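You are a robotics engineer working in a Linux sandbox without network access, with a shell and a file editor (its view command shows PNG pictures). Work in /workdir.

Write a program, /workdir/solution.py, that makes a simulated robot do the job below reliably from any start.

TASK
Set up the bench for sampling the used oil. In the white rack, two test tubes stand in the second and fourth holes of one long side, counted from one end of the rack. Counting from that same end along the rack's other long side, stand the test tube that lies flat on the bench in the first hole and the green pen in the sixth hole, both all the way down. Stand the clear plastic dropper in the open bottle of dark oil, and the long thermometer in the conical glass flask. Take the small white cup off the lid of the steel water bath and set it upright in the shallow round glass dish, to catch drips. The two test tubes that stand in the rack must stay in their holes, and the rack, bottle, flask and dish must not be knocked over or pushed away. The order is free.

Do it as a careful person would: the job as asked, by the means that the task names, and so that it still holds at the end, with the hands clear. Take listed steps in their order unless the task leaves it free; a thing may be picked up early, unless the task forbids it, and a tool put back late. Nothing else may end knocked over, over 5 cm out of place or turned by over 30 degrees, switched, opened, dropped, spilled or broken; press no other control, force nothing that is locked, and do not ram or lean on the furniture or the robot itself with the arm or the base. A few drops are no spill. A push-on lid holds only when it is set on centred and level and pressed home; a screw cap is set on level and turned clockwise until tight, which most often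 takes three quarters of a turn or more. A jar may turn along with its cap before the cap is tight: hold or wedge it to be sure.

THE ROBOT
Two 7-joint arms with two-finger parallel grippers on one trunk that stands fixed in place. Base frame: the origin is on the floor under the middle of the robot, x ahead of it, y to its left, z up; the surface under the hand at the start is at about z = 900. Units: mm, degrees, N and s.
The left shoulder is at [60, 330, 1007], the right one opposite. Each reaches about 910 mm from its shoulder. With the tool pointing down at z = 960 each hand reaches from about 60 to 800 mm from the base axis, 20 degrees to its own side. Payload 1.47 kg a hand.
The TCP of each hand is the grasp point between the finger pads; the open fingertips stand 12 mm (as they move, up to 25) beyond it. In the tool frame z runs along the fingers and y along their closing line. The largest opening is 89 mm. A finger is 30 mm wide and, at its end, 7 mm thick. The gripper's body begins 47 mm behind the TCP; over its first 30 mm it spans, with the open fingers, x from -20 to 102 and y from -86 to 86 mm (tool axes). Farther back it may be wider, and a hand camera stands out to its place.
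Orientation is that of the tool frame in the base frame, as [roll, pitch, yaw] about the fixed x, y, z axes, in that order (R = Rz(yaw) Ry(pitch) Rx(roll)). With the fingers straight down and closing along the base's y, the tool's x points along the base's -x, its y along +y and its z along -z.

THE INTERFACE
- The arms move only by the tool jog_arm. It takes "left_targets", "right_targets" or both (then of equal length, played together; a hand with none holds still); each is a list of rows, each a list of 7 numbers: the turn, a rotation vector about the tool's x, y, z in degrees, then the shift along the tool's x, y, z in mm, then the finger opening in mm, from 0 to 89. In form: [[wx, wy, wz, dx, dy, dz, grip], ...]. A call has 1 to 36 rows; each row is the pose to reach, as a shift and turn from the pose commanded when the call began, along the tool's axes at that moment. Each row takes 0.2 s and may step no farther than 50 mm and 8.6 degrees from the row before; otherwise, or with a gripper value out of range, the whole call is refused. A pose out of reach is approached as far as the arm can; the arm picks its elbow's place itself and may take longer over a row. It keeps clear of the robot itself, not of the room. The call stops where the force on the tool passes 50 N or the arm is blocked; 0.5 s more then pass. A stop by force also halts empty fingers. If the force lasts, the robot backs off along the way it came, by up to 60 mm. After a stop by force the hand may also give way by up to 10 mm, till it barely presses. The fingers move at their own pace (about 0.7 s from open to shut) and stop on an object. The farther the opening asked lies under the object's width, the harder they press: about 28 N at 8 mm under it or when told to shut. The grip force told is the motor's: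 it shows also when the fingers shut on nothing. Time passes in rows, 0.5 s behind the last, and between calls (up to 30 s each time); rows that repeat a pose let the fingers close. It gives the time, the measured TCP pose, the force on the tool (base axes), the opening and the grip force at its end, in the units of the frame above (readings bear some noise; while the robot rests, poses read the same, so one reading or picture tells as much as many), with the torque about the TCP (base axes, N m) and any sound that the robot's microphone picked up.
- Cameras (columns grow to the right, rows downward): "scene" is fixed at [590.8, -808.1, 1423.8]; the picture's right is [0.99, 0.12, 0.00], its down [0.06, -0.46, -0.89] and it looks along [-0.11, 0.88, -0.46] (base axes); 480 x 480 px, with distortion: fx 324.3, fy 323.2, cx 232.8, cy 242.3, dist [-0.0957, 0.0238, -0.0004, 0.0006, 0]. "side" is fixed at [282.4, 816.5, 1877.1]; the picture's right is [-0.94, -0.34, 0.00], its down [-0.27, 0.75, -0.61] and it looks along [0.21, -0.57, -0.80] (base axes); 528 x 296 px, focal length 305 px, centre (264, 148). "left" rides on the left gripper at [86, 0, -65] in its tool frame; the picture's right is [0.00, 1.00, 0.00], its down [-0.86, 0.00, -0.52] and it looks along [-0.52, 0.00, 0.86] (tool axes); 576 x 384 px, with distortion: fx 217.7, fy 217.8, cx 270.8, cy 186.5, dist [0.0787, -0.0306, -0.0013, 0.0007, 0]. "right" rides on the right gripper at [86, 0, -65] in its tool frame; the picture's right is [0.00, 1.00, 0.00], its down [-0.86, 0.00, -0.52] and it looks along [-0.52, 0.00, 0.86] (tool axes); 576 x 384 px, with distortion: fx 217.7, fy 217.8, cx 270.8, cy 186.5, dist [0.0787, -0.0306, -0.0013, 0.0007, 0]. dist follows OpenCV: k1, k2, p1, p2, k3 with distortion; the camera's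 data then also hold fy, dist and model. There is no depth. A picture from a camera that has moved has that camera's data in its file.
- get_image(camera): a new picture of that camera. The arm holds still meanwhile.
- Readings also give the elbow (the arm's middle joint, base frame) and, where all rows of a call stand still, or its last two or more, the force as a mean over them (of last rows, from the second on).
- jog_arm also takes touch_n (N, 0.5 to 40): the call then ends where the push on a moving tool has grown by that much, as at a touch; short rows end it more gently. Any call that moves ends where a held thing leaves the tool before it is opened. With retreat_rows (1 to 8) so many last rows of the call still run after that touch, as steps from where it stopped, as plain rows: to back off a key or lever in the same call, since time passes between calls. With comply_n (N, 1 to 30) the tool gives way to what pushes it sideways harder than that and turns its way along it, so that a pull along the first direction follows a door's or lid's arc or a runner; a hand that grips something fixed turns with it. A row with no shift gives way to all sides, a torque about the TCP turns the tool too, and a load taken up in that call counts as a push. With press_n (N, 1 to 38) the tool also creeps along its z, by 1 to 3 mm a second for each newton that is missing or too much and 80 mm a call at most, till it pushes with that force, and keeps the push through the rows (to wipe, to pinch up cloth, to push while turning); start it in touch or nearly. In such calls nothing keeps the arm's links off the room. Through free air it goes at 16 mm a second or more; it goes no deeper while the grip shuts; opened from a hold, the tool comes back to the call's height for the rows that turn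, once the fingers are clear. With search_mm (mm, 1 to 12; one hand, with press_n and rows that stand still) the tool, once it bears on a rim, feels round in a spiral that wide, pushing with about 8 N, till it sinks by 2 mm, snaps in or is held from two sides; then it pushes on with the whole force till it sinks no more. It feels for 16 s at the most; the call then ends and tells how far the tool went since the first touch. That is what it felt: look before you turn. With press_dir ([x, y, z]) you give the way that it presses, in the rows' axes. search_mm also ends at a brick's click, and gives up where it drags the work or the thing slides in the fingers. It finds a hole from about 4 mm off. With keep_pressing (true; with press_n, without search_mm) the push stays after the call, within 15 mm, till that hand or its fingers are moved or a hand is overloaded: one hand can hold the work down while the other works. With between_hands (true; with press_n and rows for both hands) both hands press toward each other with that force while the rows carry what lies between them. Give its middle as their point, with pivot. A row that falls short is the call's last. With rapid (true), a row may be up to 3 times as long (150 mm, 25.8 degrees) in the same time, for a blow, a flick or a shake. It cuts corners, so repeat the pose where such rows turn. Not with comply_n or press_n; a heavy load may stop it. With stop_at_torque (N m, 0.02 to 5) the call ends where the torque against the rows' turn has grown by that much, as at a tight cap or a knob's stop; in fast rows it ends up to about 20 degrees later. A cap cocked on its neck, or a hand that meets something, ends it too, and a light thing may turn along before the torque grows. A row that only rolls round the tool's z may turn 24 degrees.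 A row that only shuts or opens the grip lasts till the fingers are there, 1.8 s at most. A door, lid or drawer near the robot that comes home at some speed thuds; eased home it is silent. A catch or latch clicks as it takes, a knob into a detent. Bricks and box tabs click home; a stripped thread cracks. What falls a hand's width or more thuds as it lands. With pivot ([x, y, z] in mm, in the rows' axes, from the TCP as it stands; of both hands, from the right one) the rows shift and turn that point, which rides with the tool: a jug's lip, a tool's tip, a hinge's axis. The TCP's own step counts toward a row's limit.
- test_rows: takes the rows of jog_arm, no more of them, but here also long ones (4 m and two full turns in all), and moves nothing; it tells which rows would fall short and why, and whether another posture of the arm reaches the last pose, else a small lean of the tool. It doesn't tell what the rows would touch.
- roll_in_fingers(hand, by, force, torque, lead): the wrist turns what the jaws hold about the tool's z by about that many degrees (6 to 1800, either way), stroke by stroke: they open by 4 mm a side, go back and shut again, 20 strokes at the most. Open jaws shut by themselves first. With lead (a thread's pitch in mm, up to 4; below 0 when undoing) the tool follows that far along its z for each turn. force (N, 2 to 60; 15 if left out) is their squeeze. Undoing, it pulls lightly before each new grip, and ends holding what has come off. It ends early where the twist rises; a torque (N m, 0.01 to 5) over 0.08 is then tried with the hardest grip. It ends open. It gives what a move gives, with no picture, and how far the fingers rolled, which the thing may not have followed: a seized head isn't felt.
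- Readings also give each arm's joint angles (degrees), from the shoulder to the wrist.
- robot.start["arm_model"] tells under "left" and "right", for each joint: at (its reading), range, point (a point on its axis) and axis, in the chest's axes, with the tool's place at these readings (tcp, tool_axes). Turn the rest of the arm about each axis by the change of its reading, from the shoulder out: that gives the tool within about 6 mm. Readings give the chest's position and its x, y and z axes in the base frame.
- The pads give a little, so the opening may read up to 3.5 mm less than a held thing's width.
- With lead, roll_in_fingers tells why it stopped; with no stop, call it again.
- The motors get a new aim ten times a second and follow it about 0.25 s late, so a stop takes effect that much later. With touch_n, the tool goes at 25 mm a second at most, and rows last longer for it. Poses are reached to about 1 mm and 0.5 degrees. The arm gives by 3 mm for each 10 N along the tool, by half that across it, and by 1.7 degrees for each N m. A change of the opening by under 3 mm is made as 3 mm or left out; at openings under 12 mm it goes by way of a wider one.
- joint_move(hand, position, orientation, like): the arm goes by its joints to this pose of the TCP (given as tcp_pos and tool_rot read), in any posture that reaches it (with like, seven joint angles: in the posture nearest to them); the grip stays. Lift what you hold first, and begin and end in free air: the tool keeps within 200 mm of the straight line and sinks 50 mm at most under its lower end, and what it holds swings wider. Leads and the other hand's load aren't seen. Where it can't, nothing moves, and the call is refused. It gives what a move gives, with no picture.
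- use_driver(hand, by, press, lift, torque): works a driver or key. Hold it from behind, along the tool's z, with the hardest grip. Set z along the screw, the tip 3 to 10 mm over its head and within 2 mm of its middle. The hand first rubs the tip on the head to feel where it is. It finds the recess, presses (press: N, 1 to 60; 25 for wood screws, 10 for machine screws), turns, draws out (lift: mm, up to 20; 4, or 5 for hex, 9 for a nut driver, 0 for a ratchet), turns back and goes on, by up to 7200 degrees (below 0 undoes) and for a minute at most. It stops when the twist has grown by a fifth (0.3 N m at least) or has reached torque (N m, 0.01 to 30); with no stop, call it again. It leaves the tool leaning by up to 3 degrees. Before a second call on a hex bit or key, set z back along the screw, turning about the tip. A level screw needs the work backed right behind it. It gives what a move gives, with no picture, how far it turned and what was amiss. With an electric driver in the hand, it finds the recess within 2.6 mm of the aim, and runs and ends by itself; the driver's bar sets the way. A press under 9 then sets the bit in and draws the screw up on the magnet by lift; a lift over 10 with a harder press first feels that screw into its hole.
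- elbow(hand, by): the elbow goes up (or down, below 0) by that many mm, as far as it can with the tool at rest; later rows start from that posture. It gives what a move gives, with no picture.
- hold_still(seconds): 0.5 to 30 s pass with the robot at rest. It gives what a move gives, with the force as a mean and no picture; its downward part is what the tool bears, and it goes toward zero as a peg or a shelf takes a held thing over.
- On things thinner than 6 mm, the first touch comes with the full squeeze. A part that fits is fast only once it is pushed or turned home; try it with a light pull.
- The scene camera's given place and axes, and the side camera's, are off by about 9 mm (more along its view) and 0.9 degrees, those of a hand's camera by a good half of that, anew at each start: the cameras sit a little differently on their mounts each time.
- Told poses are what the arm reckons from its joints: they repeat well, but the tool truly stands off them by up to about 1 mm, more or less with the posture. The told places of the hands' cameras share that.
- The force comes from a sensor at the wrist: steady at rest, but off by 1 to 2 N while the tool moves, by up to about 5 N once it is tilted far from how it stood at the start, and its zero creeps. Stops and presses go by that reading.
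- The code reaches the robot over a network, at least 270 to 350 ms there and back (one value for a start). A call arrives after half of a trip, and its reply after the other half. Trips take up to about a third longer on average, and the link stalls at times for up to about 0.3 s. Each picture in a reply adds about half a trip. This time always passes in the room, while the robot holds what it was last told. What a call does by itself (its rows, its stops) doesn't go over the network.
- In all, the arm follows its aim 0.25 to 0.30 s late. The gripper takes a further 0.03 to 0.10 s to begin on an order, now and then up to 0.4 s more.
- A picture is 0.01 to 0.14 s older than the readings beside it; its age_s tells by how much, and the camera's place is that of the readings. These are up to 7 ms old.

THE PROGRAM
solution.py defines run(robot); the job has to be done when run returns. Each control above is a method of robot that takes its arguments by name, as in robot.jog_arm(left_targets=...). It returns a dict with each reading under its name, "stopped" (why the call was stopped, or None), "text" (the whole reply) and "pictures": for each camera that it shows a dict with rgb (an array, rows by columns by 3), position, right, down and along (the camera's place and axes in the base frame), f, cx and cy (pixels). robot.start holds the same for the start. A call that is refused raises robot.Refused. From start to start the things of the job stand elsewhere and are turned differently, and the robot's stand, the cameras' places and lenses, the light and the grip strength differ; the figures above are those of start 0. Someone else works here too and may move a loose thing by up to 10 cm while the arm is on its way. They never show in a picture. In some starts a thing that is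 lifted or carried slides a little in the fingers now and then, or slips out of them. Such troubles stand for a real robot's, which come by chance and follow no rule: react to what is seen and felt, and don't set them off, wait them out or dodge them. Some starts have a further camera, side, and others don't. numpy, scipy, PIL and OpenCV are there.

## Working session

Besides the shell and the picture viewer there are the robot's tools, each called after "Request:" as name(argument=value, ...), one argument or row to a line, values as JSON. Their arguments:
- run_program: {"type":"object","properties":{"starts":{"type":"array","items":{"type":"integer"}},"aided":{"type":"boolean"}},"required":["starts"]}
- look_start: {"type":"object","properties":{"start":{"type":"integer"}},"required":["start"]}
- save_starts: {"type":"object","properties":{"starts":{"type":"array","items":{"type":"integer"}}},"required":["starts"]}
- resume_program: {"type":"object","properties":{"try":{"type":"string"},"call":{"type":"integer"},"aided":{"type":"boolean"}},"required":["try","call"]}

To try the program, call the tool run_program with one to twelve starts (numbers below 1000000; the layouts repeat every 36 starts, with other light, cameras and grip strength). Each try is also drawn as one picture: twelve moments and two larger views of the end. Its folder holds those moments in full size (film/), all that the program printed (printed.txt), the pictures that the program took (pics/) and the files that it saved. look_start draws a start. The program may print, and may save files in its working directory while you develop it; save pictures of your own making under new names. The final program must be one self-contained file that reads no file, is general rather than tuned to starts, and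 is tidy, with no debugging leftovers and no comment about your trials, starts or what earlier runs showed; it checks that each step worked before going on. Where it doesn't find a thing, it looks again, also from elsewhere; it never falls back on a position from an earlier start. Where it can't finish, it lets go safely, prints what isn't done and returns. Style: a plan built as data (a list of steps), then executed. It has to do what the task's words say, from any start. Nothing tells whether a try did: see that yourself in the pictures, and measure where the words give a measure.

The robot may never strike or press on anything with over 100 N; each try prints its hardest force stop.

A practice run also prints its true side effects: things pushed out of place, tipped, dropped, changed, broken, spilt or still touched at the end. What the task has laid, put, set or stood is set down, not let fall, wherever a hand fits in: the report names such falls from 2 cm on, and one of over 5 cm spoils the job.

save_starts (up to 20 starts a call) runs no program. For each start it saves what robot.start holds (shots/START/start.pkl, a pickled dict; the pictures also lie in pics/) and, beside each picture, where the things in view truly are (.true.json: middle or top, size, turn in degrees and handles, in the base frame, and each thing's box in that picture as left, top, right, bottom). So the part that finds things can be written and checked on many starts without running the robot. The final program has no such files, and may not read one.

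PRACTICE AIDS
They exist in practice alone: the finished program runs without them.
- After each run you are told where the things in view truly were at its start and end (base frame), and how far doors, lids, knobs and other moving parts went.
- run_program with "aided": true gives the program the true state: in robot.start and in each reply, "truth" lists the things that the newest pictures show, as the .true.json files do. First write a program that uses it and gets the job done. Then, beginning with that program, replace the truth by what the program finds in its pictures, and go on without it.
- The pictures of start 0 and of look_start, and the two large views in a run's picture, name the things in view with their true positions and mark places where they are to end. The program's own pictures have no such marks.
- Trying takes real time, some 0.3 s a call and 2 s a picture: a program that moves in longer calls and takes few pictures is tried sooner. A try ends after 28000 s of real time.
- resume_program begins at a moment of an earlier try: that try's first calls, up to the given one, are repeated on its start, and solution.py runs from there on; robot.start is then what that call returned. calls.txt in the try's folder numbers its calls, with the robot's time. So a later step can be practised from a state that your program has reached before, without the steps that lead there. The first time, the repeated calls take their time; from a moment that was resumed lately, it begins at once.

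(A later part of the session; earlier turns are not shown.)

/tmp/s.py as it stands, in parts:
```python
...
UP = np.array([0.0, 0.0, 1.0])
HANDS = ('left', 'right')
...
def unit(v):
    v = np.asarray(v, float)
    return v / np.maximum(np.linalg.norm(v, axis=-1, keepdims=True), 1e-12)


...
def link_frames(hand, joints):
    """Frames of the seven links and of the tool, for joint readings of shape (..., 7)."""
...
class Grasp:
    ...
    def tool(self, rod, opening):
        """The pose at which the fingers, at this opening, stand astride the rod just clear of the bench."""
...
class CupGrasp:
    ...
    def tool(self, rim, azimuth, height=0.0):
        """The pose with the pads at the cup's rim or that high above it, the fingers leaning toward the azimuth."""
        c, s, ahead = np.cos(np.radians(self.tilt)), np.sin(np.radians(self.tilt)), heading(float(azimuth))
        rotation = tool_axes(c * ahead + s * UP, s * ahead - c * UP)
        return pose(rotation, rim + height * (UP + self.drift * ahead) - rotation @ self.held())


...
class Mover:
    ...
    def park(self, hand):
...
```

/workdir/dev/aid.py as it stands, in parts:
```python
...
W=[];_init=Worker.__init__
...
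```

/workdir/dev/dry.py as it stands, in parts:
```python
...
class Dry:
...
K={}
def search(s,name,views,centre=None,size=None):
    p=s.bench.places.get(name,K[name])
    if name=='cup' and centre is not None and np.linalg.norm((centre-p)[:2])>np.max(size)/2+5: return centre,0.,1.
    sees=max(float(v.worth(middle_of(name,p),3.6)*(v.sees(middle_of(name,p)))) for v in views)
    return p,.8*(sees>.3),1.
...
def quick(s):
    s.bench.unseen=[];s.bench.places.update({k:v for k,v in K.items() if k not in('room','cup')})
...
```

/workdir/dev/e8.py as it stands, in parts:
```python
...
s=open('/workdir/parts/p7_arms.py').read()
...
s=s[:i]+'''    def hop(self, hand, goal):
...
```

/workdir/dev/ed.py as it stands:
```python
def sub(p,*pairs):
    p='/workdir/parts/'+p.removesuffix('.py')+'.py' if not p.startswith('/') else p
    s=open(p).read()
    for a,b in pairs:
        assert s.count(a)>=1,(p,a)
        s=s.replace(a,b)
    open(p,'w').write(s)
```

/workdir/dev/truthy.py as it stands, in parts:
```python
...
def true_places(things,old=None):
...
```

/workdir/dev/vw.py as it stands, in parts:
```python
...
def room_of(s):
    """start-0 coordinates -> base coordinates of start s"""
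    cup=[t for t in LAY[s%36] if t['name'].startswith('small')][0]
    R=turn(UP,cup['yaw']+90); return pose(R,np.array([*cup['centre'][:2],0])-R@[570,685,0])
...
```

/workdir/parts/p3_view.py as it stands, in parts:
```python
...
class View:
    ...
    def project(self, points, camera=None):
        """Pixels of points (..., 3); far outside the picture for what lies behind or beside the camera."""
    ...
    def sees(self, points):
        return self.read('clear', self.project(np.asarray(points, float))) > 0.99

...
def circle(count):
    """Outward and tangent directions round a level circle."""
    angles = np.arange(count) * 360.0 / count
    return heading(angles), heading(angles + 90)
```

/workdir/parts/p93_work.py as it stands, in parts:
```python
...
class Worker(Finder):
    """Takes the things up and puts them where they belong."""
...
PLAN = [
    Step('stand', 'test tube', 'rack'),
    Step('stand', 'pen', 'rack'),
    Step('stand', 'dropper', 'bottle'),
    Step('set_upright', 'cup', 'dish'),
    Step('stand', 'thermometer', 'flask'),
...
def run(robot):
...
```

```bash
cd /workdir; cat parts/p2_space.py; cat dev/dr.sh; cat dev/dry.py
```

```text
# ---------------------------------------------------------------- what the arms must keep clear of

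def beads(a, b, radius, end_radius=None, spacing=0.6):
    """Spheres (x, y, z, r) strung from a to b."""
    end_radius = radius if end_radius is None else end_radius
    n = 1 + int(np.ceil(np.linalg.norm(np.subtract(b, a)) / (spacing * min(radius, end_radius))))
    return np.linspace([*a, radius], [*b, end_radius], n)


ARM_SPHERES = (
    (0, beads((0, 0, -260), (0, 0, 0), 58, spacing=1.0)),
    (1, np.concatenate([beads((0, 0, 0), (0, 0, 80), 54), beads((0, 0, 80), (0, -120, 65), 54),
                        beads((0, -130, 0), (0, -200, 0), 50)])),
    (2, beads((0, 0, -80), (52, 0, 0), 52)),
    (3, np.concatenate([beads((0, 0, 0), (0, 0, 85), 50), beads((0, 0, 85), (77, -80, 80), 48),
                        beads((77, -100, 0), (77, -200, 0), 45)])),
    (4, np.concatenate([beads((0, 0, -130), (0, 50, -50), 42), beads((0, 50, -50), (0, 50, 0), 43)])),
    (5, np.concatenate([beads((0, 0, 0), (76, -15, 0), 45), beads((76, -15, 0), (76, 85, 0), 41),
                        [[45, 35, 0, 40]]])),
)
LINK_SPHERES = {'right': ARM_SPHERES,
                'left': tuple((i, s * ([1, 1, -1, 1] if i % 2 else [1, -1, 1, 1])) for i, s in ARM_SPHERES)}


def fingertip(opening):
    """How far the fingertips stand beyond the TCP."""
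    return 25.3 - 13.1 * (abs(opening - 20.0) / 69.0) ** 2.2


BODY_SPHERES = np.concatenate([
    beads((0, -29, -68), (0, 29, -68), 24), beads((0, -23, -95), (0, 23, -95), 31),
    beads((0, -15, -125), (0, 15, -125), 38), beads((40, 0, -130), (90, 0, -90), 11, spacing=1.5),
    [[95, 0, -82, 26], [-43, 0, -100, 27], [0, 45, -160, 15], [0, -45, -160, 15]]])


@lru_cache(maxsize=None)
def hand_spheres(opening):
    """The gripper with its camera and fingers, in the tool frame."""
    parts = [BODY_SPHERES]
    half, tip = opening / 2, fingertip(opening)
    for side in (-1, 1):
        parts += [beads((-11, side * (half + 3.5), tip - 4), (11, side * (half + 3.5), tip - 4), 4, spacing=2)]
        parts += [beads((x, side * (half + 7), tip - 17), (x, side * (half + 8), tip - 48), 8, spacing=1.4)
                  for x in (-7, 7)]
        parts += [beads((0, side * (half + 15), tip - 56), (0, side * (48 + 0.55 * half), -50), 15, spacing=1.2),
                  [[0, side * (42 + 0.3 * half), -66, 16]]]
    return np.concatenate(parts)


def arm_spheres(hand, joints):
    """Spheres of the arm's links for postures (n, 7), shape (n, m, 4), and the tool poses."""
    frames = link_frames(hand, joints)
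    return np.concatenate([placed(frames[:, i], s) for i, s in LINK_SPHERES[hand]], 1), frames[:, 7]


def placed(frames, spheres):
    """Spheres carried by frames (n, 4, 4)."""
    out = np.empty((len(frames), len(spheres), 4))
    out[..., :3] = spheres[:, :3] @ frames[:, :3, :3].swapaxes(1, 2) + frames[:, None, :3, 3]
    out[..., 3] = spheres[:, 3]
    return out


class Box:
    def __init__(self, frame, low, high):
        self.inverse = np.linalg.inv(frame)
        self.middle, self.half = np.add(high, low) / 2, np.subtract(high, low) / 2

    def distance(self, points):
        d = np.abs(apply(self.inverse, points) - self.middle) - self.half
        return np.linalg.norm(np.maximum(d, 0), axis=-1) + np.minimum(d.max(-1), 0)


class Capsule:
    def __init__(self, a, b, radius):
        self.a, self.span, self.radius = np.array(a, float), np.subtract(b, a), radius

    def distance(self, points):
        d = points - self.a
        t = np.clip(d @ self.span / max(self.span @ self.span, 1e-9), 0, 1)
        return np.linalg.norm(d - t[..., None] * self.span, axis=-1) - self.radius


class Column:
    """An upright cylinder."""

    def __init__(self, centre, radius, top):
        self.centre, self.radius, self.top = np.array(centre[:2], float), radius, top

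    def distance(self, points):
        side = np.linalg.norm(points[..., :2] - self.centre, axis=-1) - self.radius
        above = points[..., 2] - self.top
        return np.hypot(np.maximum(side, 0), np.maximum(above, 0)) + np.minimum(np.maximum(side, above), 0)


def gap(spheres, solids):
    """Least distance from each set of spheres (..., m, 4) to the solids."""
    least = np.full(spheres.shape[:-2], 1e3)
    points = np.ascontiguousarray(spheres[..., :3])
    for solid in solids:
        least = np.minimum(least, (solid.distance(points) - spheres[..., 3]).min(-1))
    return least


def mutual_gap(a, b):
    """Least distance between sets of spheres (n, i, 4) and (n, j, 4) or (j, 4)."""
    pa, pb = a[..., :3], b[..., :3]
    square = (pa ** 2).sum(-1)[..., :, None] + (pb ** 2).sum(-1)[..., None, :] - 2 * pa @ pb.swapaxes(-1, -2)
    return (np.sqrt(np.maximum(square, 0)) - a[..., :, None, 3] - b[..., None, :, 3]).min((-1, -2))


TRUNK = [Box(np.eye(4), (-140, -440, 0), (170, 440, 745)), Capsule((-60, 0, 740), (-60, 0, 1480), 40),
         Box(np.eye(4), (-130, -110, 1430), (30, 110, 1560)), Box(np.eye(4), (-600, -900, 0), (-245, 900, 1800))]
NEAR_SHOULDER = sum(len(s) for i, s in ARM_SPHERES if i <= 2)
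BEYOND_ELBOW = sum(len(s) for i, s in ARM_SPHERES if i <= 3)
BASE_COLUMN = len(ARM_SPHERES[0][1])
JOINT_SWEEP = np.array([12, 12, 8, 9, 4, 5, 2.5])  # about how many mm the hand moves for a degree of each joint
EASY_POSTURE = np.array([25, 5, 0, 85, 0, 50, 0])
EASY_RANGE = np.array([75, 55, 70, 70, 100, 100, 150])
LINK_ROOM = 18.0
ROUTE_ROOM = 32.0


class Space:
    """The room as one arm meets it, with a given opening and load."""

    def __init__(self, hand, solids, other_arm, opening, load=None):
        self.hand, self.solids, self.other_arm = hand, list(solids) + TRUNK, other_arm
        self.tool = hand_spheres(opening)
        if load is not None:
            self.tool = np.concatenate([self.tool, load])

    def tool_gap(self, tools):
        return gap(placed(np.reshape(tools, (-1, 4, 4)), self.tool), self.solids)

    def link_gap(self, joints):
        links, tools = arm_spheres(self.hand, np.reshape(joints, (-1, 7)))
        tool = placed(tools, self.tool)
        moving = links[:, BASE_COLUMN:]
        own = mutual_gap(np.concatenate([links[:, BEYOND_ELBOW:], tool], 1), links[:, :NEAR_SHOULDER])
        own = np.minimum(own, mutual_gap(tool, links[:, NEAR_SHOULDER:BEYOND_ELBOW]))
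        other = mutual_gap(np.concatenate([moving, tool], 1), self.other_arm)
        return np.minimum(gap(moving, self.solids), np.minimum(own + 10, other - 15))

    def gap(self, joints):
        joints = np.reshape(joints, (-1, 7))
        return np.minimum(self.link_gap(joints), self.tool_gap(link_frames(self.hand, joints)[:, 7]))

    def route(self, start, goal, rng, wary_of=()):
        """Postures to pass on the way to the goal (grown from both ends, then shortened), or None.

        It keeps clear of all that is known, and out of the solids in wary_of as far as its ends allow."""
        ends = np.array([start, goal])

        def room(joints):
            links, tools = arm_spheres(self.hand, joints)
            whole = np.concatenate([links[:, NEAR_SHOULDER:], placed(tools, self.tool)], 1)
            return np.stack([self.gap(joints), gap(whole, wary_of) + ROUTE_ROOM], 1)

        end_room = room(ends) - [4, 12]

        def free(a, b):
            way = np.linspace(a, b, 2 + int(sweep(b - a) / 30))
            for part in (way[2::6], way):
                needed = np.minimum((end_room + 0.06 * sweep(part[:, None] - ends)[..., None]).min(1), ROUTE_ROOM)
                if len(part) and (room(part) < needed).any():
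                    return False
            return True

        def grow(tree, aim, longest):
            nodes, parents = tree
            near = int(np.argmin(sweep(np.array(nodes) - aim)))
            step = aim - nodes[near]
            new = nodes[near] + step * min(1.0, longest / max(sweep(step), 1e-6))
            if not free(nodes[near], new):
                return None
            nodes.append(new)
            parents.append(near)
            return new

        def branch(tree):
            nodes, parents = tree
            chain, i = [], len(nodes) - 1
            while i >= 0:
                chain.append(nodes[i])
                i = parents[i]
            return chain

        def shorten(way):
            for _ in range(3):
                way = [p for a, b in zip(way, way[1:]) for p in (a, (a + b) / 2)] + [way[-1]]
                short, i = [way[0]], 0
                while i < len(way) - 1:
                    i = next((j for j in range(len(way) - 1, i + 1, -1) if free(way[i], way[j])), i + 1)
                    short.append(way[i])
                way = short
            return way

        if free(start, goal):
            return [goal]
        trees = [([start], [-1]), ([goal], [-1])]
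        for k in range(300 if wary_of else 1200):
            slack = 35 + k / 8
            aim = rng.uniform(np.maximum(ends.min(0) - slack, JOINT_LOW + 6),
                              np.minimum(ends.max(0) + slack, JOINT_HIGH - 6))
            new = grow(trees[k % 2], aim, rng.uniform(200, 700))
            if new is not None and grow(trees[1 - k % 2], new, 1e9) is not None:
                return shorten(branch(trees[0])[::-1] + branch(trees[1])[1:])[1:]
        return None

    def best_posture(self, now, ways, shunned=()):
        """Of ways (cost, corners, ...) the cheapest that the arm can track: (cost, first posture, way), or None."""
        best = None
        for way in sorted(ways, key=lambda w: w[0]):
            if best is not None and way[0] + 8 > best[0]:
                break
            corners = way[1]
            q = postures(self.hand, corners[0], 7.0)
            q = q[joint_margin(q) > 4]
            for bad in shunned:
                q = q[np.abs(q - bad).max(1) > 20]
            if not len(q):
                continue
            cost = way[0] + posture_cost(q, now)
            keep = np.argsort(cost)[:40]
            q, cost = q[keep], cost[keep]
            room, margin = self.link_gap(q), joint_margin(q)
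            keep = np.argsort(cost + tightness(room, margin))[:14]
            keep = keep[room[keep] > LINK_ROOM]
            if not len(keep) or (best is not None and (cost + tightness(room, margin))[keep].min() > best[0]):
                continue
            q, cost, room, margin = q[keep], cost[keep], room[keep], margin[keep]
            if len(corners) > 1:
                track, ok = follow(self.hand, q, along(corners, 40.0, 10.0)[1:])
                room = np.minimum(room, self.link_gap(track).reshape(len(q), -1).min(1))
                margin = np.where(ok, np.minimum(margin, joint_margin(track).min(1)), -1.0)
            cost = np.where((room > LINK_ROOM) & (margin > 3), cost + tightness(room, margin), np.inf)
            if np.isfinite(cost.min()) and (best is None or cost.min() < best[0]):
                best = float(cost.min()), q[cost.argmin()], way
        return best


def sweep(change):
    """Roughly how far the hand moves for a change of the joints."""
    return (np.abs(change) * JOINT_SWEEP).sum(-1)


def posture_cost(joints, now):
    """Grows with the way from the present posture and with how contorted the arm is."""
    contortion = np.maximum(np.abs(joints - EASY_POSTURE) - EASY_RANGE, 0).sum(-1)
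    wrist_bent_back = np.maximum(10 - joints[..., 5], 0)
    return sweep(joints - now) / 200 + contortion / 12 + wrist_bent_back / 4


def tightness(room, margin):
    return 0.4 * np.maximum(65 - room, 0) + 0.6 * np.maximum(22 - margin, 0)
export OMP_NUM_THREADS=1; (timeout 570 python dry.py "$1" > o1.txt 2>&1 &  timeout 570 python dry.py "$2" > o2.txt 2>&1; wait); cat o1.txt o2.txt | sed 's/ in calls 0//; s/test tube/tube/g; s/thermometer/ther/g; s/dropper/drop/g; s/grasp //g' | tr '\n' '|' | sed 's/==/\n/g'
# kinematic stand-in for the robot, with the truth for eyes, to check the planning
import re
from aid import *
import aid
class Dry:
    class Refused(Exception): pass
    def __init__(s,n):
        s.start=pickle.load(open(f'/workdir/shots/{n}/start.pkl','rb'));s.start['truth']=LAY[n];s.q={h:np.array(s.start[h+'_joint angles']) for h in HANDS};s.w={h:89 for h in HANDS};s.t=0;s.last={}
    def rd(s,st=None):
        r={'time':round(s.t),'stopped':st}
        for h in HANDS:
            T=link_frames(h,s.q[h])[7]
            with warnings.catch_warnings():
                warnings.simplefilter('ignore');e=Rotation.from_matrix(T[:3,:3]).as_euler('xyz',degrees=True)
            r.update({h+'_tcp_pos':T[:3,3],h+'_tool_rot':e,h+'_joint angles':s.q[h],h+'_gripper_width':s.w[h],h+'_wrist_force':[0,0,0]})
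        return r
    def hold_still(s,seconds): return s.rd()
    def get_image(s,camera): return {'pictures':{camera:s.start['pictures'][camera]}}
    def joint_move(s,hand,position,orientation,like): s.t+=1.3+np.abs(s.q[hand]-like).max()/45;s.q[hand]=np.array(like);return s.rd()
    def jog_arm(s,touch_n=None,**k):
        (key,rows),=k.items();h=key.split('_')[0];T=link_frames(h,s.q[h])[7];rows=np.array(rows)
        if touch_n and len(rows)>2: rows=rows[:-(1 if not(W[0].hold and W[0].hold.rod and len(rows)>20) else 7)]
        tr,ok=follow(h,[s.q[h]],[T@pose(Rotation.from_rotvec(r[:3],degrees=True).as_matrix(),r[3:6]) for r in rows]);s.q[h]=tr[0,-1];s.t+=.8+.2*len(rows)
        if not ok[0]: lib.note('follow not ok',str(s.q[h].round()))
        g=rows[-1,6];s.w[h]=29 if g==24 else g if g>12 else 13;return s.rd()
K={}
def search(s,name,views,centre=None,size=None):
    p=s.bench.places.get(name,K[name])
    if name=='cup' and centre is not None and np.linalg.norm((centre-p)[:2])>np.max(size)/2+5: return centre,0.,1.
    sees=max(float(v.worth(middle_of(name,p),3.6)*(v.sees(middle_of(name,p)))) for v in views)
    return p,.8*(sees>.3),1.
Worker.search=search
Worker.sight=lambda s,n,v,z:(s.bench.places[n],.8)
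Worker.seen_lying=lambda s,v,n:s.bench.places[n]
Worker.sight_rack=lambda s,v,f:True
lib.search_ring=lambda *a:(None,.8);lib.standing_likeness=lambda *a:.8
lib.fit_mount_to_fingers=lambda v:None;lib.refit_mounts=lambda m:{}
lib.search_rack=lambda *a:(K['rack'].frame,.8);lib.find_standing_tubes=lambda *a:(K['rack'],.8)
lib.find_bench=lambda *a:K['room']
def quick(s):
    s.bench.unseen=[];s.bench.places.update({k:v for k,v in K.items() if k not in('room','cup')})
if __name__=='__main__':
  os.makedirs(f'/tmp/dry{os.getpid()}',exist_ok=True);os.chdir(f'/tmp/dry{os.getpid()}')
  if 'q' in os.environ.get('M',''): Worker.get_bearings=quick
  if 'c' in os.environ.get('M',''): lib.PLAN[:]=[p for p in lib.PLAN if p.thing=='cup']
  for n in eval(sys.argv[1]):
    if n==11: continue
    K.clear();K.update(true_places(LAY[n]),room=room_of(n))
    aid.start_no=lambda:n;print('==',n,flush=True);run(Dry(n))
    print(' '.join('['+' '.join(x.split()[3:])+']' for x in NOTES if re.search(os.environ.get('G','grasp|shift|cup (l|r|N)|follow'),x)),NOTES[-1].split()[1:3],flush=True)
```

```bash
cd /workdir/dev; cat aid.py; cat build.py; cat ed.py; cat lib.py | head -40; sed -n 1,140p ../parts/p3_view.py
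```

```text
from truthy import *
import lib,traceback
class Tap:
    """records calls and pictures"""
    def __init__(s,robot):
        s.robot=robot;s.start=robot.start;s.Refused=robot.Refused;s.calls=[];s.truth=robot.start.get('truth');s.n=0;s.time=0
    def __getattr__(s,n):
        def f(**k):
            t=time.time();h=W and W[0].hold;drop=False
            if h and h.name in DROP and n in('jog_arm','joint_move') and 'touch_n' not in k:
                DROP[h.name]-=1
                if DROP[h.name]<=0:
                    del DROP[h.name];drop=True;key=h.hand+'_targets'
                    if key in k: k[key]=k[key][:int(RNG.integers(1,len(k[key])+1))]
            try:
                r=getattr(s.robot,n)(**k)
                if drop:
                    z=r[h.hand+'_tcp_pos'];wd=r[h.hand+'_gripper_width']
                    s.robot.jog_arm(**{h.hand+'_targets':[[0,0,0,0,0,0,wd+22]]*4});r=s.robot.jog_arm(**{h.hand+'_targets':[[0,0,0,0,0,0,0]]*6})
                    r['stopped']='the held thing left the tool';lib.note('LETFALL',h.name,str(z),str([(t['centre'],t.get('yaw'),t.get('tilt')) for t in r.get('truth',[]) if NAMES.get(t['name'],t['name'])==h.name and (h.name!='test tube' or abs(t['centre'][2]-979)>1)]))
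            except s.robot.Refused as e: s.calls.append((n,k,{'refused':str(e)},None,0));lib.note('refused',n,str(e)[:40]);raise
            s.truth=r.get('truth',s.truth);s.n+=1;s.time=r.get('time',s.time)
            s.calls.append((n,k,{a:b for a,b in r.items() if a not in('pictures','truth')},r.get('truth'),time.time()-t))
            if r.get('stopped') and 'as was asked' not in r['stopped']: lib.note('STOP',r['stopped'][:160])
            return r
        return f
def start_no(): return int(os.getcwd().split('start')[-1])
LOG=[];NOTES=[];TAP=[];DROP={};RNG=np.random.default_rng(start_no() if 'start' in os.getcwd() else 0)
_view=Arms.view
def view(self,camera,picture):
    v=_view(self,camera,picture);tap=TAP[0]
    LOG.append(dict(picture=picture,hand=v.hand,tool=v.tool,opening=v.opening,load=v.load,truth=tap.truth,call=tap.n,joints={h:self.joints(h) for h in HANDS},hold=bool(W) and W[0].hold and dict(name=W[0].hold.name,grasp=W[0].hold.grasp,rod=W[0].hold.rod),tag=' '.join(f.name for f in traceback.extract_stack()[-7:-2])));return v
Arms.view=view
W=[];_init=Worker.__init__
def init(s,r): _init(s,r);W.append(s)
Worker.__init__=init
def fmt(name,x):
    T=true_places(TAP[0].truth or LAY[start_no()%36]) if name else {}
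    if isinstance(x,Rack):
        t=true_places(LAY[start_no()%36])['rack'];return 'e%.1f'%max(np.linalg.norm(x.hole(k,False)-t.hole(k,False)) for k in(1,6))
    if isinstance(x,Rod):
        if name not in T: return 'e?'
        b=T[name];d=middle_of(name,x)-middle_of(name,b);return 'e%.0f,%.1f,%.0fd'%(d@b.axis,d@np.cross(UP,b.axis),wrap(bearing(x.axis)-bearing(b.axis)))
    if isinstance(x,np.ndarray): return 'e%.1f'%np.linalg.norm((x-T[name])[:2]) if name in T else 'e?'
    if isinstance(x,Grasp): return 'g%.0f p%.0f%s%s'%(x.grip,x.pitch,' cf'*x.camera_at_foot,' r%.0f'%x.roll if x.roll else '')
    if isinstance(x,CupGrasp): return '%d%s'%(x.tilt,{15:'',5:'c',0:'e'}[x.from_edge])
    if isinstance(x,float): return '%.2f'%x if abs(x)<1 else '%.1f'%x
    return str(x)
def note(*a):
    name=next((x for x in a if isinstance(x,str) and x in SURE),None)
    NOTES.append('%d v%d t%.0f '%(TAP[0].n,len(LOG)-1,TAP[0].time)+' '.join(fmt(name,x) for x in a))
    open('notes.txt','w').write('\n'.join(NOTES)+'\n')
    if a[0]=='SETBACK' and not isinstance(a[2],Trouble): print(''.join(traceback.format_exception(a[2]))[-700:])
    if a[0] in('SETBACK','missed','LETFALL') and 'left the tool' not in NOTES[-1] or a[0]=='STOP' and 'left the tool' not in NOTES[-1]: print(NOTES[-1][:130])
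lib.note=note
class loud(suppress):
    def __exit__(s,t,v,tb):
        if t and not issubclass(t,Trouble): print(''.join(traceback.format_exception(v))[-700:])
        return super().__exit__(t,v,tb)
lib.suppress=loud
def run(robot):
    tap=Tap(robot);TAP[:]=[tap];W.clear();LOG.clear();NOTES.clear();t0=time.time()
    try: lib.run(tap)
    finally:
        pickle.dump(LOG,open('views.pkl','wb'));pickle.dump(tap.calls,open('calls.pkl','wb'))
        if W: pickle.dump({h:W[0].arms.mounts[h].change for h in HANDS},open('mounts.pkl','wb'))
        print('real',round(time.time()-t0),'in calls',round(sum(c[4] for c in tap.calls)))
"""concatenate the parts into a tidy single file"""
import glob,re,ast,sys
out=[]
for f in sorted(glob.glob('/workdir/parts/p*.py')):
    t=''.join(l for l in open(f) if not re.match(r'\s*note\(',l) and '# DEV' not in l)
    out.append(t.strip('\n'))
src='\n\n\n'.join(out)+'\n'
tree=ast.parse(src)
open(sys.argv[1] if len(sys.argv)>1 else '/workdir/solution.py','w').write(src)
defs=[n.name for n in ast.walk(tree) if isinstance(n,(ast.FunctionDef,ast.ClassDef))]
defs+=[t.id for n in tree.body if isinstance(n,ast.Assign) for t0 in n.targets for t in ast.walk(t0) if isinstance(t,ast.Name)]
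for d in defs:
    if len(re.findall(r'\b'+re.escape(d)+r'\b',src))<2 and not d.startswith(('make_','__')) and d!='run': print('unused',d)
L=src.split('\n');print(len(L),'lines; long:',sum(len(l)>120 for l in L),'max',max(map(len,L)))
def sub(p,*pairs):
    p='/workdir/parts/'+p.removesuffix('.py')+'.py' if not p.startswith('/') else p
    s=open(p).read()
    for a,b in pairs:
        assert s.count(a)>=1,(p,a)
        s=s.replace(a,b)
    open(p,'w').write(s)
import glob,os,sys,pickle,json,time
for _f in sorted(glob.glob('/workdir/parts/p*.py')):
    exec(compile(open(_f).read(),_f,'exec'))
np.set_printoptions(precision=2,suppress=True,linewidth=200)
def note(*a): pass
# ---------------------------------------------------------------- pictures

BENCH_Z = 900.0


class Mount:
    """Where a hand camera sits in the tool frame; it starts as told and is refined on the fingers and the rack."""

    def __init__(self, told):
        self.told, self.change = told, np.zeros(6)
        self.fingers, self.sightings = None, []

    def matrix(self, change=None):
        change = self.change if change is None else change
        return self.told @ pose(Rotation.from_rotvec(change[3:], degrees=True).as_matrix(), change[:3])


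def picture_pose(picture):
    axes = np.stack([picture['right'], picture['down'], picture['along']], 1)
    return pose(Rotation.from_matrix(axes).as_matrix(), picture['position'])


class View:
    """A picture with its camera; that of a hand is placed by the tool's pose and the mount."""

    def __init__(self, picture, hand=None, tool=None, mount=None, opening=89.0, load=None):
        self.rgb = np.asarray(picture['rgb'])
        self.hand, self.tool, self.mount, self.opening, self.load = hand, tool, mount, opening, load
        self.told = picture_pose(picture)
        self.focal = np.array([picture['f'], picture.get('fy', picture['f'])])
        self.centre = np.array([picture['cx'], picture['cy']])
        self.dist = np.array(picture.get('dist', np.zeros(5)), float)
        self.layers = {}

    @property
    def camera(self):
        return self.told if self.hand is None else self.tool @ self.mount.matrix()

    @property
    def eye(self):
        return self.camera[:3, 3]

    def project(self, points, camera=None):
        """Pixels of points (..., 3); far outside the picture for what lies behind or beside the camera."""
        camera = self.camera if camera is None else camera
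        p = (points - camera[:3, 3]) @ camera[:3, :3]
        depth = np.maximum(p[..., 2], 1e-3)
        x, y = p[..., 0] / depth, p[..., 1] / depth
        r2 = np.minimum(x * x + y * y, 2.8)
        k1, k2, p1, p2, k3 = self.dist
        scale = 1 + r2 * (k1 + r2 * (k2 + r2 * k3))
        u = x * scale + 2 * p1 * x * y + p2 * (r2 + 2 * x * x)
        v = y * scale + 2 * p2 * x * y + p1 * (r2 + 2 * y * y)
        pixels = np.stack([u, v], -1) * self.focal + self.centre
        pixels[(r2 >= 2.8) | (p[..., 2] < 1)] = -1000.0
        return pixels

    def rays(self, pixels):
        """Directions in the camera's frame, with a depth of one."""
        lens = np.array([[self.focal[0], 0, self.centre[0]], [0, self.focal[1], self.centre[1]], [0, 0, 1]])
        flat = cv2.undistortPoints(np.asarray(pixels, float).reshape(-1, 1, 2), lens, self.dist)[:, 0]
        return np.c_[flat, np.ones(len(flat))]

    def layer(self, name):
        if name not in self.layers:
            self.layers[name] = getattr(self, 'make_' + name)()
        return self.layers[name]

    def make_colour(self):
        return np.log(self.rgb.astype(np.float32) + 12)

    def make_light(self):
        return np.log(self.layer('grey') + 12)

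    def make_slope(self):
        return np.dstack(slopes(blur(self.layer('light'), 1.2))[::-1])

    def make_green(self):
        return self.layer('colour') @ np.float32([-0.5, 1, -0.5])

    def make_warm(self):
        return self.layer('colour') @ np.float32([1, 0, -1])

    def make_grey(self):
        return self.rgb.astype(np.float32) @ np.float32([0.3, 0.5, 0.2])

    def make_burnt(self):
        """One where the picture is burnt out to white, with nothing dark close by."""
        dimmest = cv2.blur(self.rgb.min(2), (3, 3))
        return np.float32((cv2.medianBlur(dimmest, 21) > 251) & (cv2.erode(dimmest, np.ones((19, 19))) > 215))

    def make_clear(self):
        """One where the picture shows the room; zero on the hand's own gripper, where burnt out, and at the border."""
        clear = np.zeros(self.rgb.shape[:2], np.uint8)
        clear[2:-2, 2:-2] = 1 - self.layer('burnt')[2:-2, 2:-2]
        if self.hand is not None:
            half, tip = self.opening / 2, fingertip(self.opening)
            boxes = [((-25, -55, -150), (25, 55, -45))]
            for side in (-1, 1):
                boxes += [((-16, side * (half - 1), tip + 1), (16, side * (half + 8), tip - 60)),
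                          ((-16, side * half, tip - 12), (16, side * (half + 16), tip - 60)),
                          ((-18, side * (half + 2), tip - 42), (18, side * (half + 30), -60)),
                          ((-10, side * (half + 10), -32), (10, side * (63 + 0.55 * half), -60))]
            if self.load is not None:
                boxes += [(bead[:3] - bead[3], bead[:3] + bead[3]) for bead in self.load]
            slack = 1.0
            for a, b in boxes:
                low, high = np.minimum(a, b) - slack, np.maximum(a, b) + slack
                solid = np.stack(np.meshgrid(*np.linspace(low, high, 7).T), -1).reshape(-1, 3)
                pixels = self.project(solid, self.mount.matrix())
                pixels = pixels[pixels[:, 0] > -900]
                if len(pixels) > 2:
                    cv2.fillConvexPoly(clear, cv2.convexHull(pixels.astype(np.int32)), 0)
        return clear.astype(np.float32)

    def read(self, name, pixels):
        """A layer's values at pixels (..., 2)."""
        shape = pixels.shape[:-1]
        flat = pixels.reshape(-1, 2).astype(np.float32)
        padded = np.zeros((-(-len(flat) // 1024) * 1024, 2), np.float32)
        padded[:len(flat)] = flat
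        border = cv2.BORDER_CONSTANT if name == 'clear' else cv2.BORDER_REPLICATE
        values = cv2.remap(self.layer(name), padded.reshape(-1, 1024, 2), None, cv2.INTER_LINEAR, borderMode=border)
        return values.reshape(-1, *values.shape[2:])[:len(flat)].reshape(shape + values.shape[2:])

    def sees(self, points):
        return self.read('clear', self.project(np.asarray(points, float))) > 0.99

    def is_dazzled(self, point):
        return self.read('burnt', self.project(point + 30 * circle(8)[0])).mean() > 0.4

    def grain(self, points):
        """How many mm a pixel spans at these points."""
        return np.linalg.norm(points - self.eye, axis=-1) / self.focal[0]

    def worth(self, points, coarsest):
        """From one where level details show sharply, to zero where a pixel spans the coarsest mm."""
        steep = (self.eye[2] - points[..., 2]) / np.linalg.norm(points - self.eye, axis=-1)
        span = self.grain(points) / np.sqrt(np.maximum(steep, 0.01))
        return np.float32(np.clip((1 - span / coarsest) / 0.55, 0, 1))
```

```bash
cd /workdir/dev; cat > dry2.py <<'EOF'
# thermometer only: how long it is carried, and how long of that with the fingers pointing down
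from dry import *
import dry
E=[0,0,0]
def expo(s,h,q0,t0):
    w=W[0]
    if w.hold and w.hold.hand==h:
        T=link_frames(h,np.linspace(q0,s.q[h],5))[:,7];dt=s.t-t0-.8
        E[0]+=dt;E[1]+=dt*np.maximum(-T[:,2,2],0).mean();E[2]+=1
_jm,_jg=Dry.joint_move,Dry.jog_arm
def jm(s,hand,**k):
    q0,t0=s.q[hand].copy(),s.t;r=_jm(s,hand,**k);expo(s,hand,q0,t0);return r
def jg(s,**k):
    h=[x for x in k if x.endswith('targets')][0].split('_')[0];q0,t0=s.q[h].copy(),s.t;r=_jg(s,**k);expo(s,h,q0,t0);return r
Dry.joint_move,Dry.jog_arm=jm,jg
LOOKS=[]
_la=Worker.look_at
def la(s,name,target,*a,**k):
    v=_la(s,name,target,*a,**k)
    if s.hold:
        d=target-v.eye;LOOKS.append('d%.0f lean%.0f fing%.0f px%s see%d'%(np.linalg.norm(d),np.degrees(np.arccos(-unit(d)[2])),np.degrees(np.arcsin(-v.tool[2,2])),v.project(target[None])[0].round().astype(int).tolist(),v.sees(target+20*circle(8)[0]).sum()))
    return v
Worker.look_at=la
def q(s):
    quick(s);b=s.bench
    for st in lib.PLAN0[:4]:
        b.places.pop(st.thing,None);b.stood[st.thing]=st.into
    for h in HANDS: s.park(h)
lib.PLAN0=list(lib.PLAN);lib.PLAN[:]=lib.PLAN[4:]
Worker.get_bearings=q
Worker.is_in_place=lambda *a:True
os.makedirs(f'/tmp/dry{os.getpid()}',exist_ok=True);os.chdir(f'/tmp/dry{os.getpid()}')
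import io,contextlib
tot=[]
for n in eval(sys.argv[1]):
    if n==11: continue
    K.clear();K.update(true_places(LAY[n]),room=room_of(n));E[:]=0,0,0;LOOKS.clear()
    aid.start_no=lambda:n;t0=time.time();o=io.StringIO()
    with contextlib.redirect_stdout(o): run(Dry(n))
    print(n,'carry %.0f down %.1f calls %d'%tuple(E),LOOKS,[' '.join(x.split()[3:]).replace('thermometer ','') for x in NOTES if re.search('grasp|shift|SETB|follow',x)],'%.0fs'%(time.time()-t0),flush=True);tot.append(list(E))
print('mean',np.mean(tot,0))
EOF
cat > dr2.sh <<'EOF'
export OMP_NUM_THREADS=1; (timeout 570 python dry2.py "$1" > o1.txt 2>&1 &  timeout 570 python dry2.py "$2" > o2.txt 2>&1; wait); cat o1.txt o2.txt
EOF
bash dr2.sh "range(0,18)" "range(18,36)"
```

```text
0 carry 18 down 7.8 calls 12 ['d210 lean30 fing31 px[182, 161] see4'] ['grasp 16.3 right g195 p12'] 7s
1 carry 19 down 5.3 calls 12 ['d210 lean30 fing31 px[182, 161] see8'] ['grasp 13.2 right g195 p0'] 7s
2 carry 21 down 7.0 calls 15 ['d210 lean30 fing31 px[360, 161] see8'] ['grasp 13.7 right g195 p0'] 7s
3 carry 19 down 7.7 calls 12 ['d210 lean30 fing31 px[182, 161] see8'] ['grasp 17.0 right g195 p12'] 5s
4 carry 18 down 8.2 calls 12 ['d210 lean30 fing31 px[182, 161] see8'] ['grasp 18.7 right g195 p12'] 16s
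5 carry 21 down 9.6 calls 16 ['d210 lean30 fing31 px[360, 161] see8'] ['grasp 15.1 right g195 p12'] 9s
6 carry 19 down 5.6 calls 13 ['d210 lean30 fing31 px[360, 161] see8'] ['grasp 13.4 right g195 p0'] 4s
7 carry 18 down 5.1 calls 11 ['d210 lean30 fing31 px[360, 161] see8'] ['grasp 14.1 right g195 p0'] 4s
8 carry 21 down 7.2 calls 14 ['d210 lean30 fing31 px[360, 161] see8'] ['grasp 12.9 right g195 p0'] 6s
9 carry 21 down 9.0 calls 14 ['d210 lean30 fing31 px[182, 161] see8'] ['grasp 17.7 right g195 p12'] 13s
10 carry 19 down 6.1 calls 12 ['d210 lean30 fing31 px[182, 161] see8'] ['grasp 21.5 right g195 p12'] 22s
12 carry 18 down 7.7 calls 12 ['d210 lean30 fing31 px[182, 161] see8'] ['grasp 19.4 right g195 p12'] 11s
13 carry 18 down 5.3 calls 12 ['d210 lean30 fing31 px[360, 161] see8'] ['grasp 14.6 right g195 p0'] 6s
14 carry 20 down 8.4 calls 14 ['d260 lean30 fing31 px[360, 161] see8'] ['grasp 23.2 right g195 p24'] 19s
15 carry 19 down 5.6 calls 12 ['d210 lean30 fing31 px[182, 161] see8'] ['grasp 32.8 left g175 p0'] 12s
16 carry 22 down 9.8 calls 14 ['d210 lean30 fing31 px[182, 161] see8'] ['grasp 23.3 left g175 p0'] 11s
17 carry 20 down 8.4 calls 13 ['d210 lean30 fing31 px[182, 161] see8'] ['grasp 17.5 right g195 p12'] 10s
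mean [19.37  7.29 12.94]
18 carry 18 down 7.9 calls 12 ['d210 lean30 fing31 px[182, 161] see8'] ['grasp 17.6 right g195 p12'] 10s
19 carry 21 down 8.9 calls 14 ['d260 lean30 fing31 px[360, 161] see8'] ['grasp 17.8 right g195 p12'] 6s
20 carry 18 down 7.9 calls 12 ['d210 lean30 fing31 px[360, 161] see8'] ['grasp 19.5 right g195 p12'] 16s
21 carry 19 down 8.8 calls 12 ['d210 lean30 fing31 px[182, 161] see8'] ['grasp 21.4 right g195 p12'] 19s
22 carry 21 down 9.6 calls 14 ['d260 lean30 fing31 px[360, 161] see8'] ['grasp 27.6 right g195 p24'] 22s
23 carry 19 down 6.3 calls 12 ['d260 lean30 fing31 px[182, 161] see8'] ['grasp 27.3 right g220 p12'] 24s
24 carry 19 down 6.8 calls 13 ['d210 lean30 fing31 px[182, 161] see8'] ['grasp 20.2 right g195 p12'] 11s
25 carry 21 down 5.6 calls 15 ['d210 lean30 fing31 px[182, 161] see8'] ['grasp 18.7 right g195 p0'] 8s
26 carry 23 down 14.4 calls 16 ['d260 lean30 fing31 px[182, 161] see8'] ['grasp inf None None', 'shift 66.7 right g48 p-18 cf', 'grasp 41.1 right g195 p24'] 68s
27 carry 18 down 7.5 calls 12 ['d210 lean30 fing31 px[182, 161] see8'] ['grasp 17.3 right g195 p12'] 9s
28 carry 20 down 8.7 calls 13 ['d210 lean30 fing31 px[360, 161] see8'] ['grasp 28.6 right g195 p12'] 30s
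29 carry 21 down 9.1 calls 15 ['d210 lean30 fing31 px[182, 161] see8'] ['grasp 21.6 right g195 p12'] 13s
30 carry 16 down 4.4 calls 10 ['d210 lean30 fing31 px[182, 161] see8'] ['grasp 12.7 right g195 p0'] 3s
31 carry 21 down 10.4 calls 14 ['d260 lean30 fing31 px[182, 161] see8'] ['grasp 17.6 right g195 p24'] 8s
32 carry 21 down 12.0 calls 13 ['d330 lean30 fing31 px[360, 161] see8'] ['grasp 40.3 right g255 p24'] 17s
33 carry 18 down 6.9 calls 12 ['d210 lean30 fing31 px[182, 161] see8'] ['grasp 22.7 right g195 p12'] 17s
34 carry 22 down 6.7 calls 16 ['d210 lean30 fing31 px[360, 161] see8'] ['grasp 17.0 right g175 p0'] 6s
35 carry 22 down 9.8 calls 16 ['d210 lean30 fing31 px[360, 161] see8'] ['grasp 28.4 right g195 p0'] 13s
mean [20.    8.43 13.39]
```

```bash
cd /workdir; ls runs/*/views.pkl | wc -l; ls runs/*/views.pkl | tail -5; cat dev/vw.py; cat parts/p82_rings.py; sed -n 1,30p dev/truthy.py
```

```text
84
runs/031_start469/views.pkl
runs/031_start470/views.pkl
runs/031_start471/views.pkl
runs/031_start472/views.pkl
runs/031_start473/views.pkl
from lib import *
LAY=pickle.load(open('/workdir/dev/layouts.pkl','rb'))
def room_of(s):
    """start-0 coordinates -> base coordinates of start s"""
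    cup=[t for t in LAY[s%36] if t['name'].startswith('small')][0]
    R=turn(UP,cup['yaw']+90); return pose(R,np.array([*cup['centre'][:2],0])-R@[570,685,0])
class V:
    def __init__(s,c,room=None):
        s.rgb=c['rgb'];s.C=pose(np.stack([c['right'],c['down'],c['along']],1),c['position'])
        if room is not None: s.C=np.linalg.inv(room)@s.C
        s.K=np.array([[c['f'],0,c['cx']],[0,c.get('fy',c['f']),c['cy']],[0,0,1]]);s.d=np.array(c.get('dist',np.zeros(5)),float)
    def proj(s,P):
        p=apply(np.linalg.inv(s.C),np.reshape(P,(-1,3)))
        uv=cv2.projectPoints(p,np.zeros(3),np.zeros(3),s.K,s.d)[0][:,0]
        uv[(p[:,2]<5)|(np.hypot(p[:,0],p[:,1])>1.7*p[:,2])]=np.nan
        return uv
    def ray(s,uv):
        n=cv2.undistortPoints(np.array(uv,float).reshape(-1,1,2),s.K,s.d)[:,0]
        return unit(np.c_[n,np.ones(len(n))]@s.C[:3,:3].T)
    def on(s,uv,z=900,ax=2):
        r=s.ray(uv);o=s.C[:3,3];return o+r*((z-o[ax])/r[:,ax])[:,None]
def start_view(s,cam):
    d=pickle.load(open(f'/workdir/shots/{s}/start.pkl','rb'));return V(d['pictures'][cam],room_of(s))
def tri(*obs):
    A=np.zeros((3,3));b=np.zeros(3)
    for v,uv in obs:
        r=v.ray(uv)[0];M=np.eye(3)-np.outer(r,r);A+=M;b+=M@v.C[:3,3]
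    p=np.linalg.solve(A,b);return p,[round(float(np.linalg.norm(v.proj(p)[0]-uv)),1) for v,uv in obs]
def poly(img,v,P,k,col,n=12):
    P=np.array(P,float)
    Q=np.concatenate([np.linspace(a,b,n) for a,b in zip(P[:-1],P[1:])]) if n else P
    uv=(v.proj(Q)+.5)*k-.5
    for a,b in zip(uv[:-1],uv[1:]):
        if np.isfinite(a).all() and np.isfinite(b).all() and np.abs(a).max()<1e4 and np.abs(b).max()<1e4: cv2.line(img,tuple(int(x*16) for x in a),tuple(int(x*16) for x in b),col,1,cv2.LINE_AA,4)
def box(img,v,lo,hi,k,col,T=np.eye(4)):
    c=np.array([lo,hi],float)
    for ax in range(3):
        for i in(0,1):
            for j in(0,1):
                a=np.zeros(3);o=[x for x in range(3) if x!=ax];a[o[0]]=c[i,o[0]];a[o[1]]=c[j,o[1]];b=a.copy();a[ax]=c[0,ax];b[ax]=c[1,ax]
                poly(img,v,apply(T,[a,b]),k,col)
def big(v,k): return cv2.resize(np.ascontiguousarray(v.rgb[...,::-1]),None,fx=k,fy=k,interpolation=cv2.INTER_CUBIC)
def grid(ims,cols):
    h=max(i.shape[0] for i in ims);w=max(i.shape[1] for i in ims);rows=-(-len(ims)//cols)
    M=np.zeros((h*rows,w*cols,3),np.uint8)
    for k,i in enumerate(ims):
        if i.ndim==2: i=np.dstack([i]*3)
        M[k//cols*h:k//cols*h+i.shape[0],k%cols*w:k%cols*w+i.shape[1]]=i
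    return M
# ---------------------------------------------------------------- finding round things by their rims

@dataclass(frozen=True)
class Ring:
    z: float
    radius: float
    beside: float       # how far to each side of the line the ground is sampled
    contrast: float     # by how much the line is typically darker than that


RINGS = {
    'bottle': (Ring(1015.0, 18.0, 5.0, 0.35),),
    'flask': (Ring(1041.0, 16.7, 2.6, 0.07), Ring(1043.0, 18.0, 5.5, 0.07)),
    'dish': (Ring(912.0, 42.5, 4.5, 0.05),),
    'cup on the lid': (Ring(1207.0, 13.5, 3.0, -0.12),),
    'cup': (Ring(923.0, 13.5, 3.0, -0.06),),
    'standing tube': (Ring(1053.0, 8.3, 2.4, 0.07),),
}


def ridge(middle, one, other, contrast):
    """From -1 to 1: how clearly the middle is lower than both of its sides (higher, if contrast is below 0)."""
    step = np.abs((one - other) / contrast)
    return np.tanh(((one + other) / 2 - middle) / contrast - np.maximum(0.25 * step, 0.6 * step - 0.7))


def ring_map(patch, view, ring, screens=()):
    """How much each place of the patch looks like the middle of the ring, and how much the view counts there."""
    light, cover = patch.lay(view, 'light', screens)
    light = blur(light, max(0.6, 0.2 * ring.beside / patch.step))
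    worth = cover * view.worth(patch.points, min(0.9 * ring.beside + 0.8, 4.5))
    ahead = patch.ahead
    outward = circle(24)[0]
    lines = [ridge(light, ahead(light, ring.beside * out), ahead(light, -ring.beside * out), ring.contrast)
             for out in outward[:12]]
    score = weight = 0.0
    for k, out in enumerate(outward):
        line = np.maximum(lines[k % 12], -0.4) - 0.7 * np.maximum(lines[(k + 6) % 12], 0)
        score, weight = score + ahead(line * worth, ring.radius * out), weight + ahead(worth, ring.radius * out)
    return score / 24, weight / 24


def fused(maps, step):
    """The weighted mean of several views' scores, which may disagree about a place by a few mm."""
    slack = cv2.getStructuringElement(cv2.MORPH_ELLIPSE, (2 * int(4 / step) + 1,) * 2)
    total = sum((0.75 * cv2.dilate(score, slack) + 0.25 * score) * weight for score, weight in maps)
    return total / (sum(weight ** 2 for _, weight in maps) + 0.15)


def search_ring(views, name, centre, size, yaw=0.0, screens=(), allowed=None):
    """The likeliest middle of a thing's rim within a patch about the centre, and its score."""
    step, found = 1.0 if np.max(size) < 320 else 2.0, []
    for ring in RINGS[name]:
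        border = ring.radius + ring.beside + 2 * step
        patch = Patch(np.r_[centre[:2], ring.z], np.add(size, 2 * border), step, yaw)
        score = fused([ring_map(patch, view, ring, screens) for view in views], step)
        if allowed is not None:
            score = np.where(allowed(patch.points), score, -1)
        found.append(patch.highest(score, border))
    return max(found, key=lambda f: f[1])


def find_standing_tubes(views, frame):
    """The rack with its holes counted from the end by the standing tubes, and by how much that reading leads."""
    rims = [search_ring(views, 'standing tube', hole, 22) for hole in apply(frame, HOLES)]
    readings = []
    for end, side in product((1, -1), (1, -1)):
        pair = [rims[6 * (side > 0) + (k - 1 if end > 0 else 6 - k)] for k in (2, 4)]
        rack = Rack(frame @ pose(np.diag([end, end, 1]), 0), side * end)
        readings.append((pair[0][1] + pair[1][1], rack))
    readings.sort(key=lambda reading: -reading[0])
    return readings[0][1], readings[0][0] - readings[1][0]
from dv import *
NAMES={'pen':'pen','dropper':'dropper','lab thermometer':'thermometer','used engine oil bottle':'bottle','conical flask':'flask','petri dish':'dish','small white cup':'cup','test tube rack':'rack'}
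def tdir(t):
    return heading(t['yaw'])*np.cos(np.radians(t['tilt']))+UP*np.sin(np.radians(t['tilt']))
def true_rod(name,t):
    d=tdir(t)*(1 if name in('test tube','thermometer') else -1)
    return Rod(np.array(t['centre'])-d*RODS[name].length/2,d)
def true_places(things,old=None):
    P=dict(old or {});rk=[np.array(t['top']) for t in things if t['name']=='rk'];st=[]
    for t in things:
        n=NAMES.get(t['name'])
        if t['name']=='test tube':
            if abs(t['tilt'])<45 : n='test tube'
            else: st.append(np.array(t['centre']))
        if n in RODS: P[n]=true_rod(n,t)
        elif n in VESSELS: P[n]=np.r_[t['centre'][:2],VESSELS[n].rim_z]
        elif n=='cup': P[n]=np.r_[t['centre'][:2],t['foot_top_z'][1]]
    if len(rk)==2 and len(st)>=2 and 'rack' not in P:
        mid=(rk[0]+rk[1])/2;u=unit(rk[1]-rk[0]);m=np.mean(st[:2],0)
        if (m-mid)@u>0: u=-u
        n=np.cross(UP,u);side=int(np.sign((m-mid)@n))
        P['rack']=Rack(pose(turn(UP,bearing(u)),np.r_[(mid+16*side*n)[:2],HOLE_LEVEL]),side)
    return P
def true_bench(s):
    b=Bench(room_of(s));b.places=true_places(LAY[s%36]);b.unseen=[];return b
```

```bash
cd /workdir/dev; python - <<'EOF'
from ed import sub
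sub('/workdir/dev/dry2.py',("E[1]+=dt*np.maximum(-T[:,2,2],0).mean()","f=unit(UP-w.hold.rod.axis*w.hold.rod.axis[2]);E[1]+=dt*np.maximum(-(T[:,2,:3]@f),0).mean()"))
EOF
bash dr2.sh "range(0,9)" "range(18,26)" | cut -c1-100
```

```text
0 carry 18 down 4.9 calls 12 ['d210 lean30 fing31 px[182, 161] see4'] ['grasp 16.3 right g195 p12'] 
1 carry 19 down 5.3 calls 12 ['d210 lean30 fing31 px[182, 161] see8'] ['grasp 13.2 right g195 p0'] 7
2 carry 21 down 7.0 calls 15 ['d210 lean30 fing31 px[360, 161] see8'] ['grasp 13.7 right g195 p0'] 7
3 carry 19 down 4.8 calls 12 ['d210 lean30 fing31 px[182, 161] see8'] ['grasp 17.0 right g195 p12'] 
4 carry 18 down 5.3 calls 12 ['d210 lean30 fing31 px[182, 161] see8'] ['grasp 18.7 right g195 p12'] 
5 carry 21 down 6.5 calls 16 ['d210 lean30 fing31 px[360, 161] see8'] ['grasp 15.1 right g195 p12'] 
6 carry 19 down 5.6 calls 13 ['d210 lean30 fing31 px[360, 161] see8'] ['grasp 13.4 right g195 p0'] 4
7 carry 18 down 5.1 calls 11 ['d210 lean30 fing31 px[360, 161] see8'] ['grasp 14.1 right g195 p0'] 3
8 carry 21 down 7.2 calls 14 ['d210 lean30 fing31 px[360, 161] see8'] ['grasp 12.9 right g195 p0'] 6
mean [19.27  5.77 13.  ]
18 carry 18 down 5.1 calls 12 ['d210 lean30 fing31 px[182, 161] see8'] ['grasp 17.6 right g195 p12']
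19 carry 21 down 5.4 calls 14 ['d260 lean30 fing31 px[360, 161] see8'] ['grasp 17.8 right g195 p12']
20 carry 18 down 5.4 calls 12 ['d210 lean30 fing31 px[360, 161] see8'] ['grasp 19.5 right g195 p12']
21 carry 19 down 6.2 calls 12 ['d210 lean30 fing31 px[182, 161] see8'] ['grasp 21.4 right g195 p12']
22 carry 21 down 4.9 calls 14 ['d260 lean30 fing31 px[360, 161] see8'] ['grasp 27.6 right g195 p24']
23 carry 19 down 5.1 calls 12 ['d260 lean30 fing31 px[182, 161] see8'] ['grasp 27.3 right g220 p12']
24 carry 19 down 4.0 calls 13 ['d210 lean30 fing31 px[182, 161] see8'] ['grasp 20.2 right g195 p12']
25 carry 21 down 5.6 calls 15 ['d210 lean30 fing31 px[182, 161] see8'] ['grasp 18.7 right g195 p0'] 
mean [19.57  5.2  13.  ]
```

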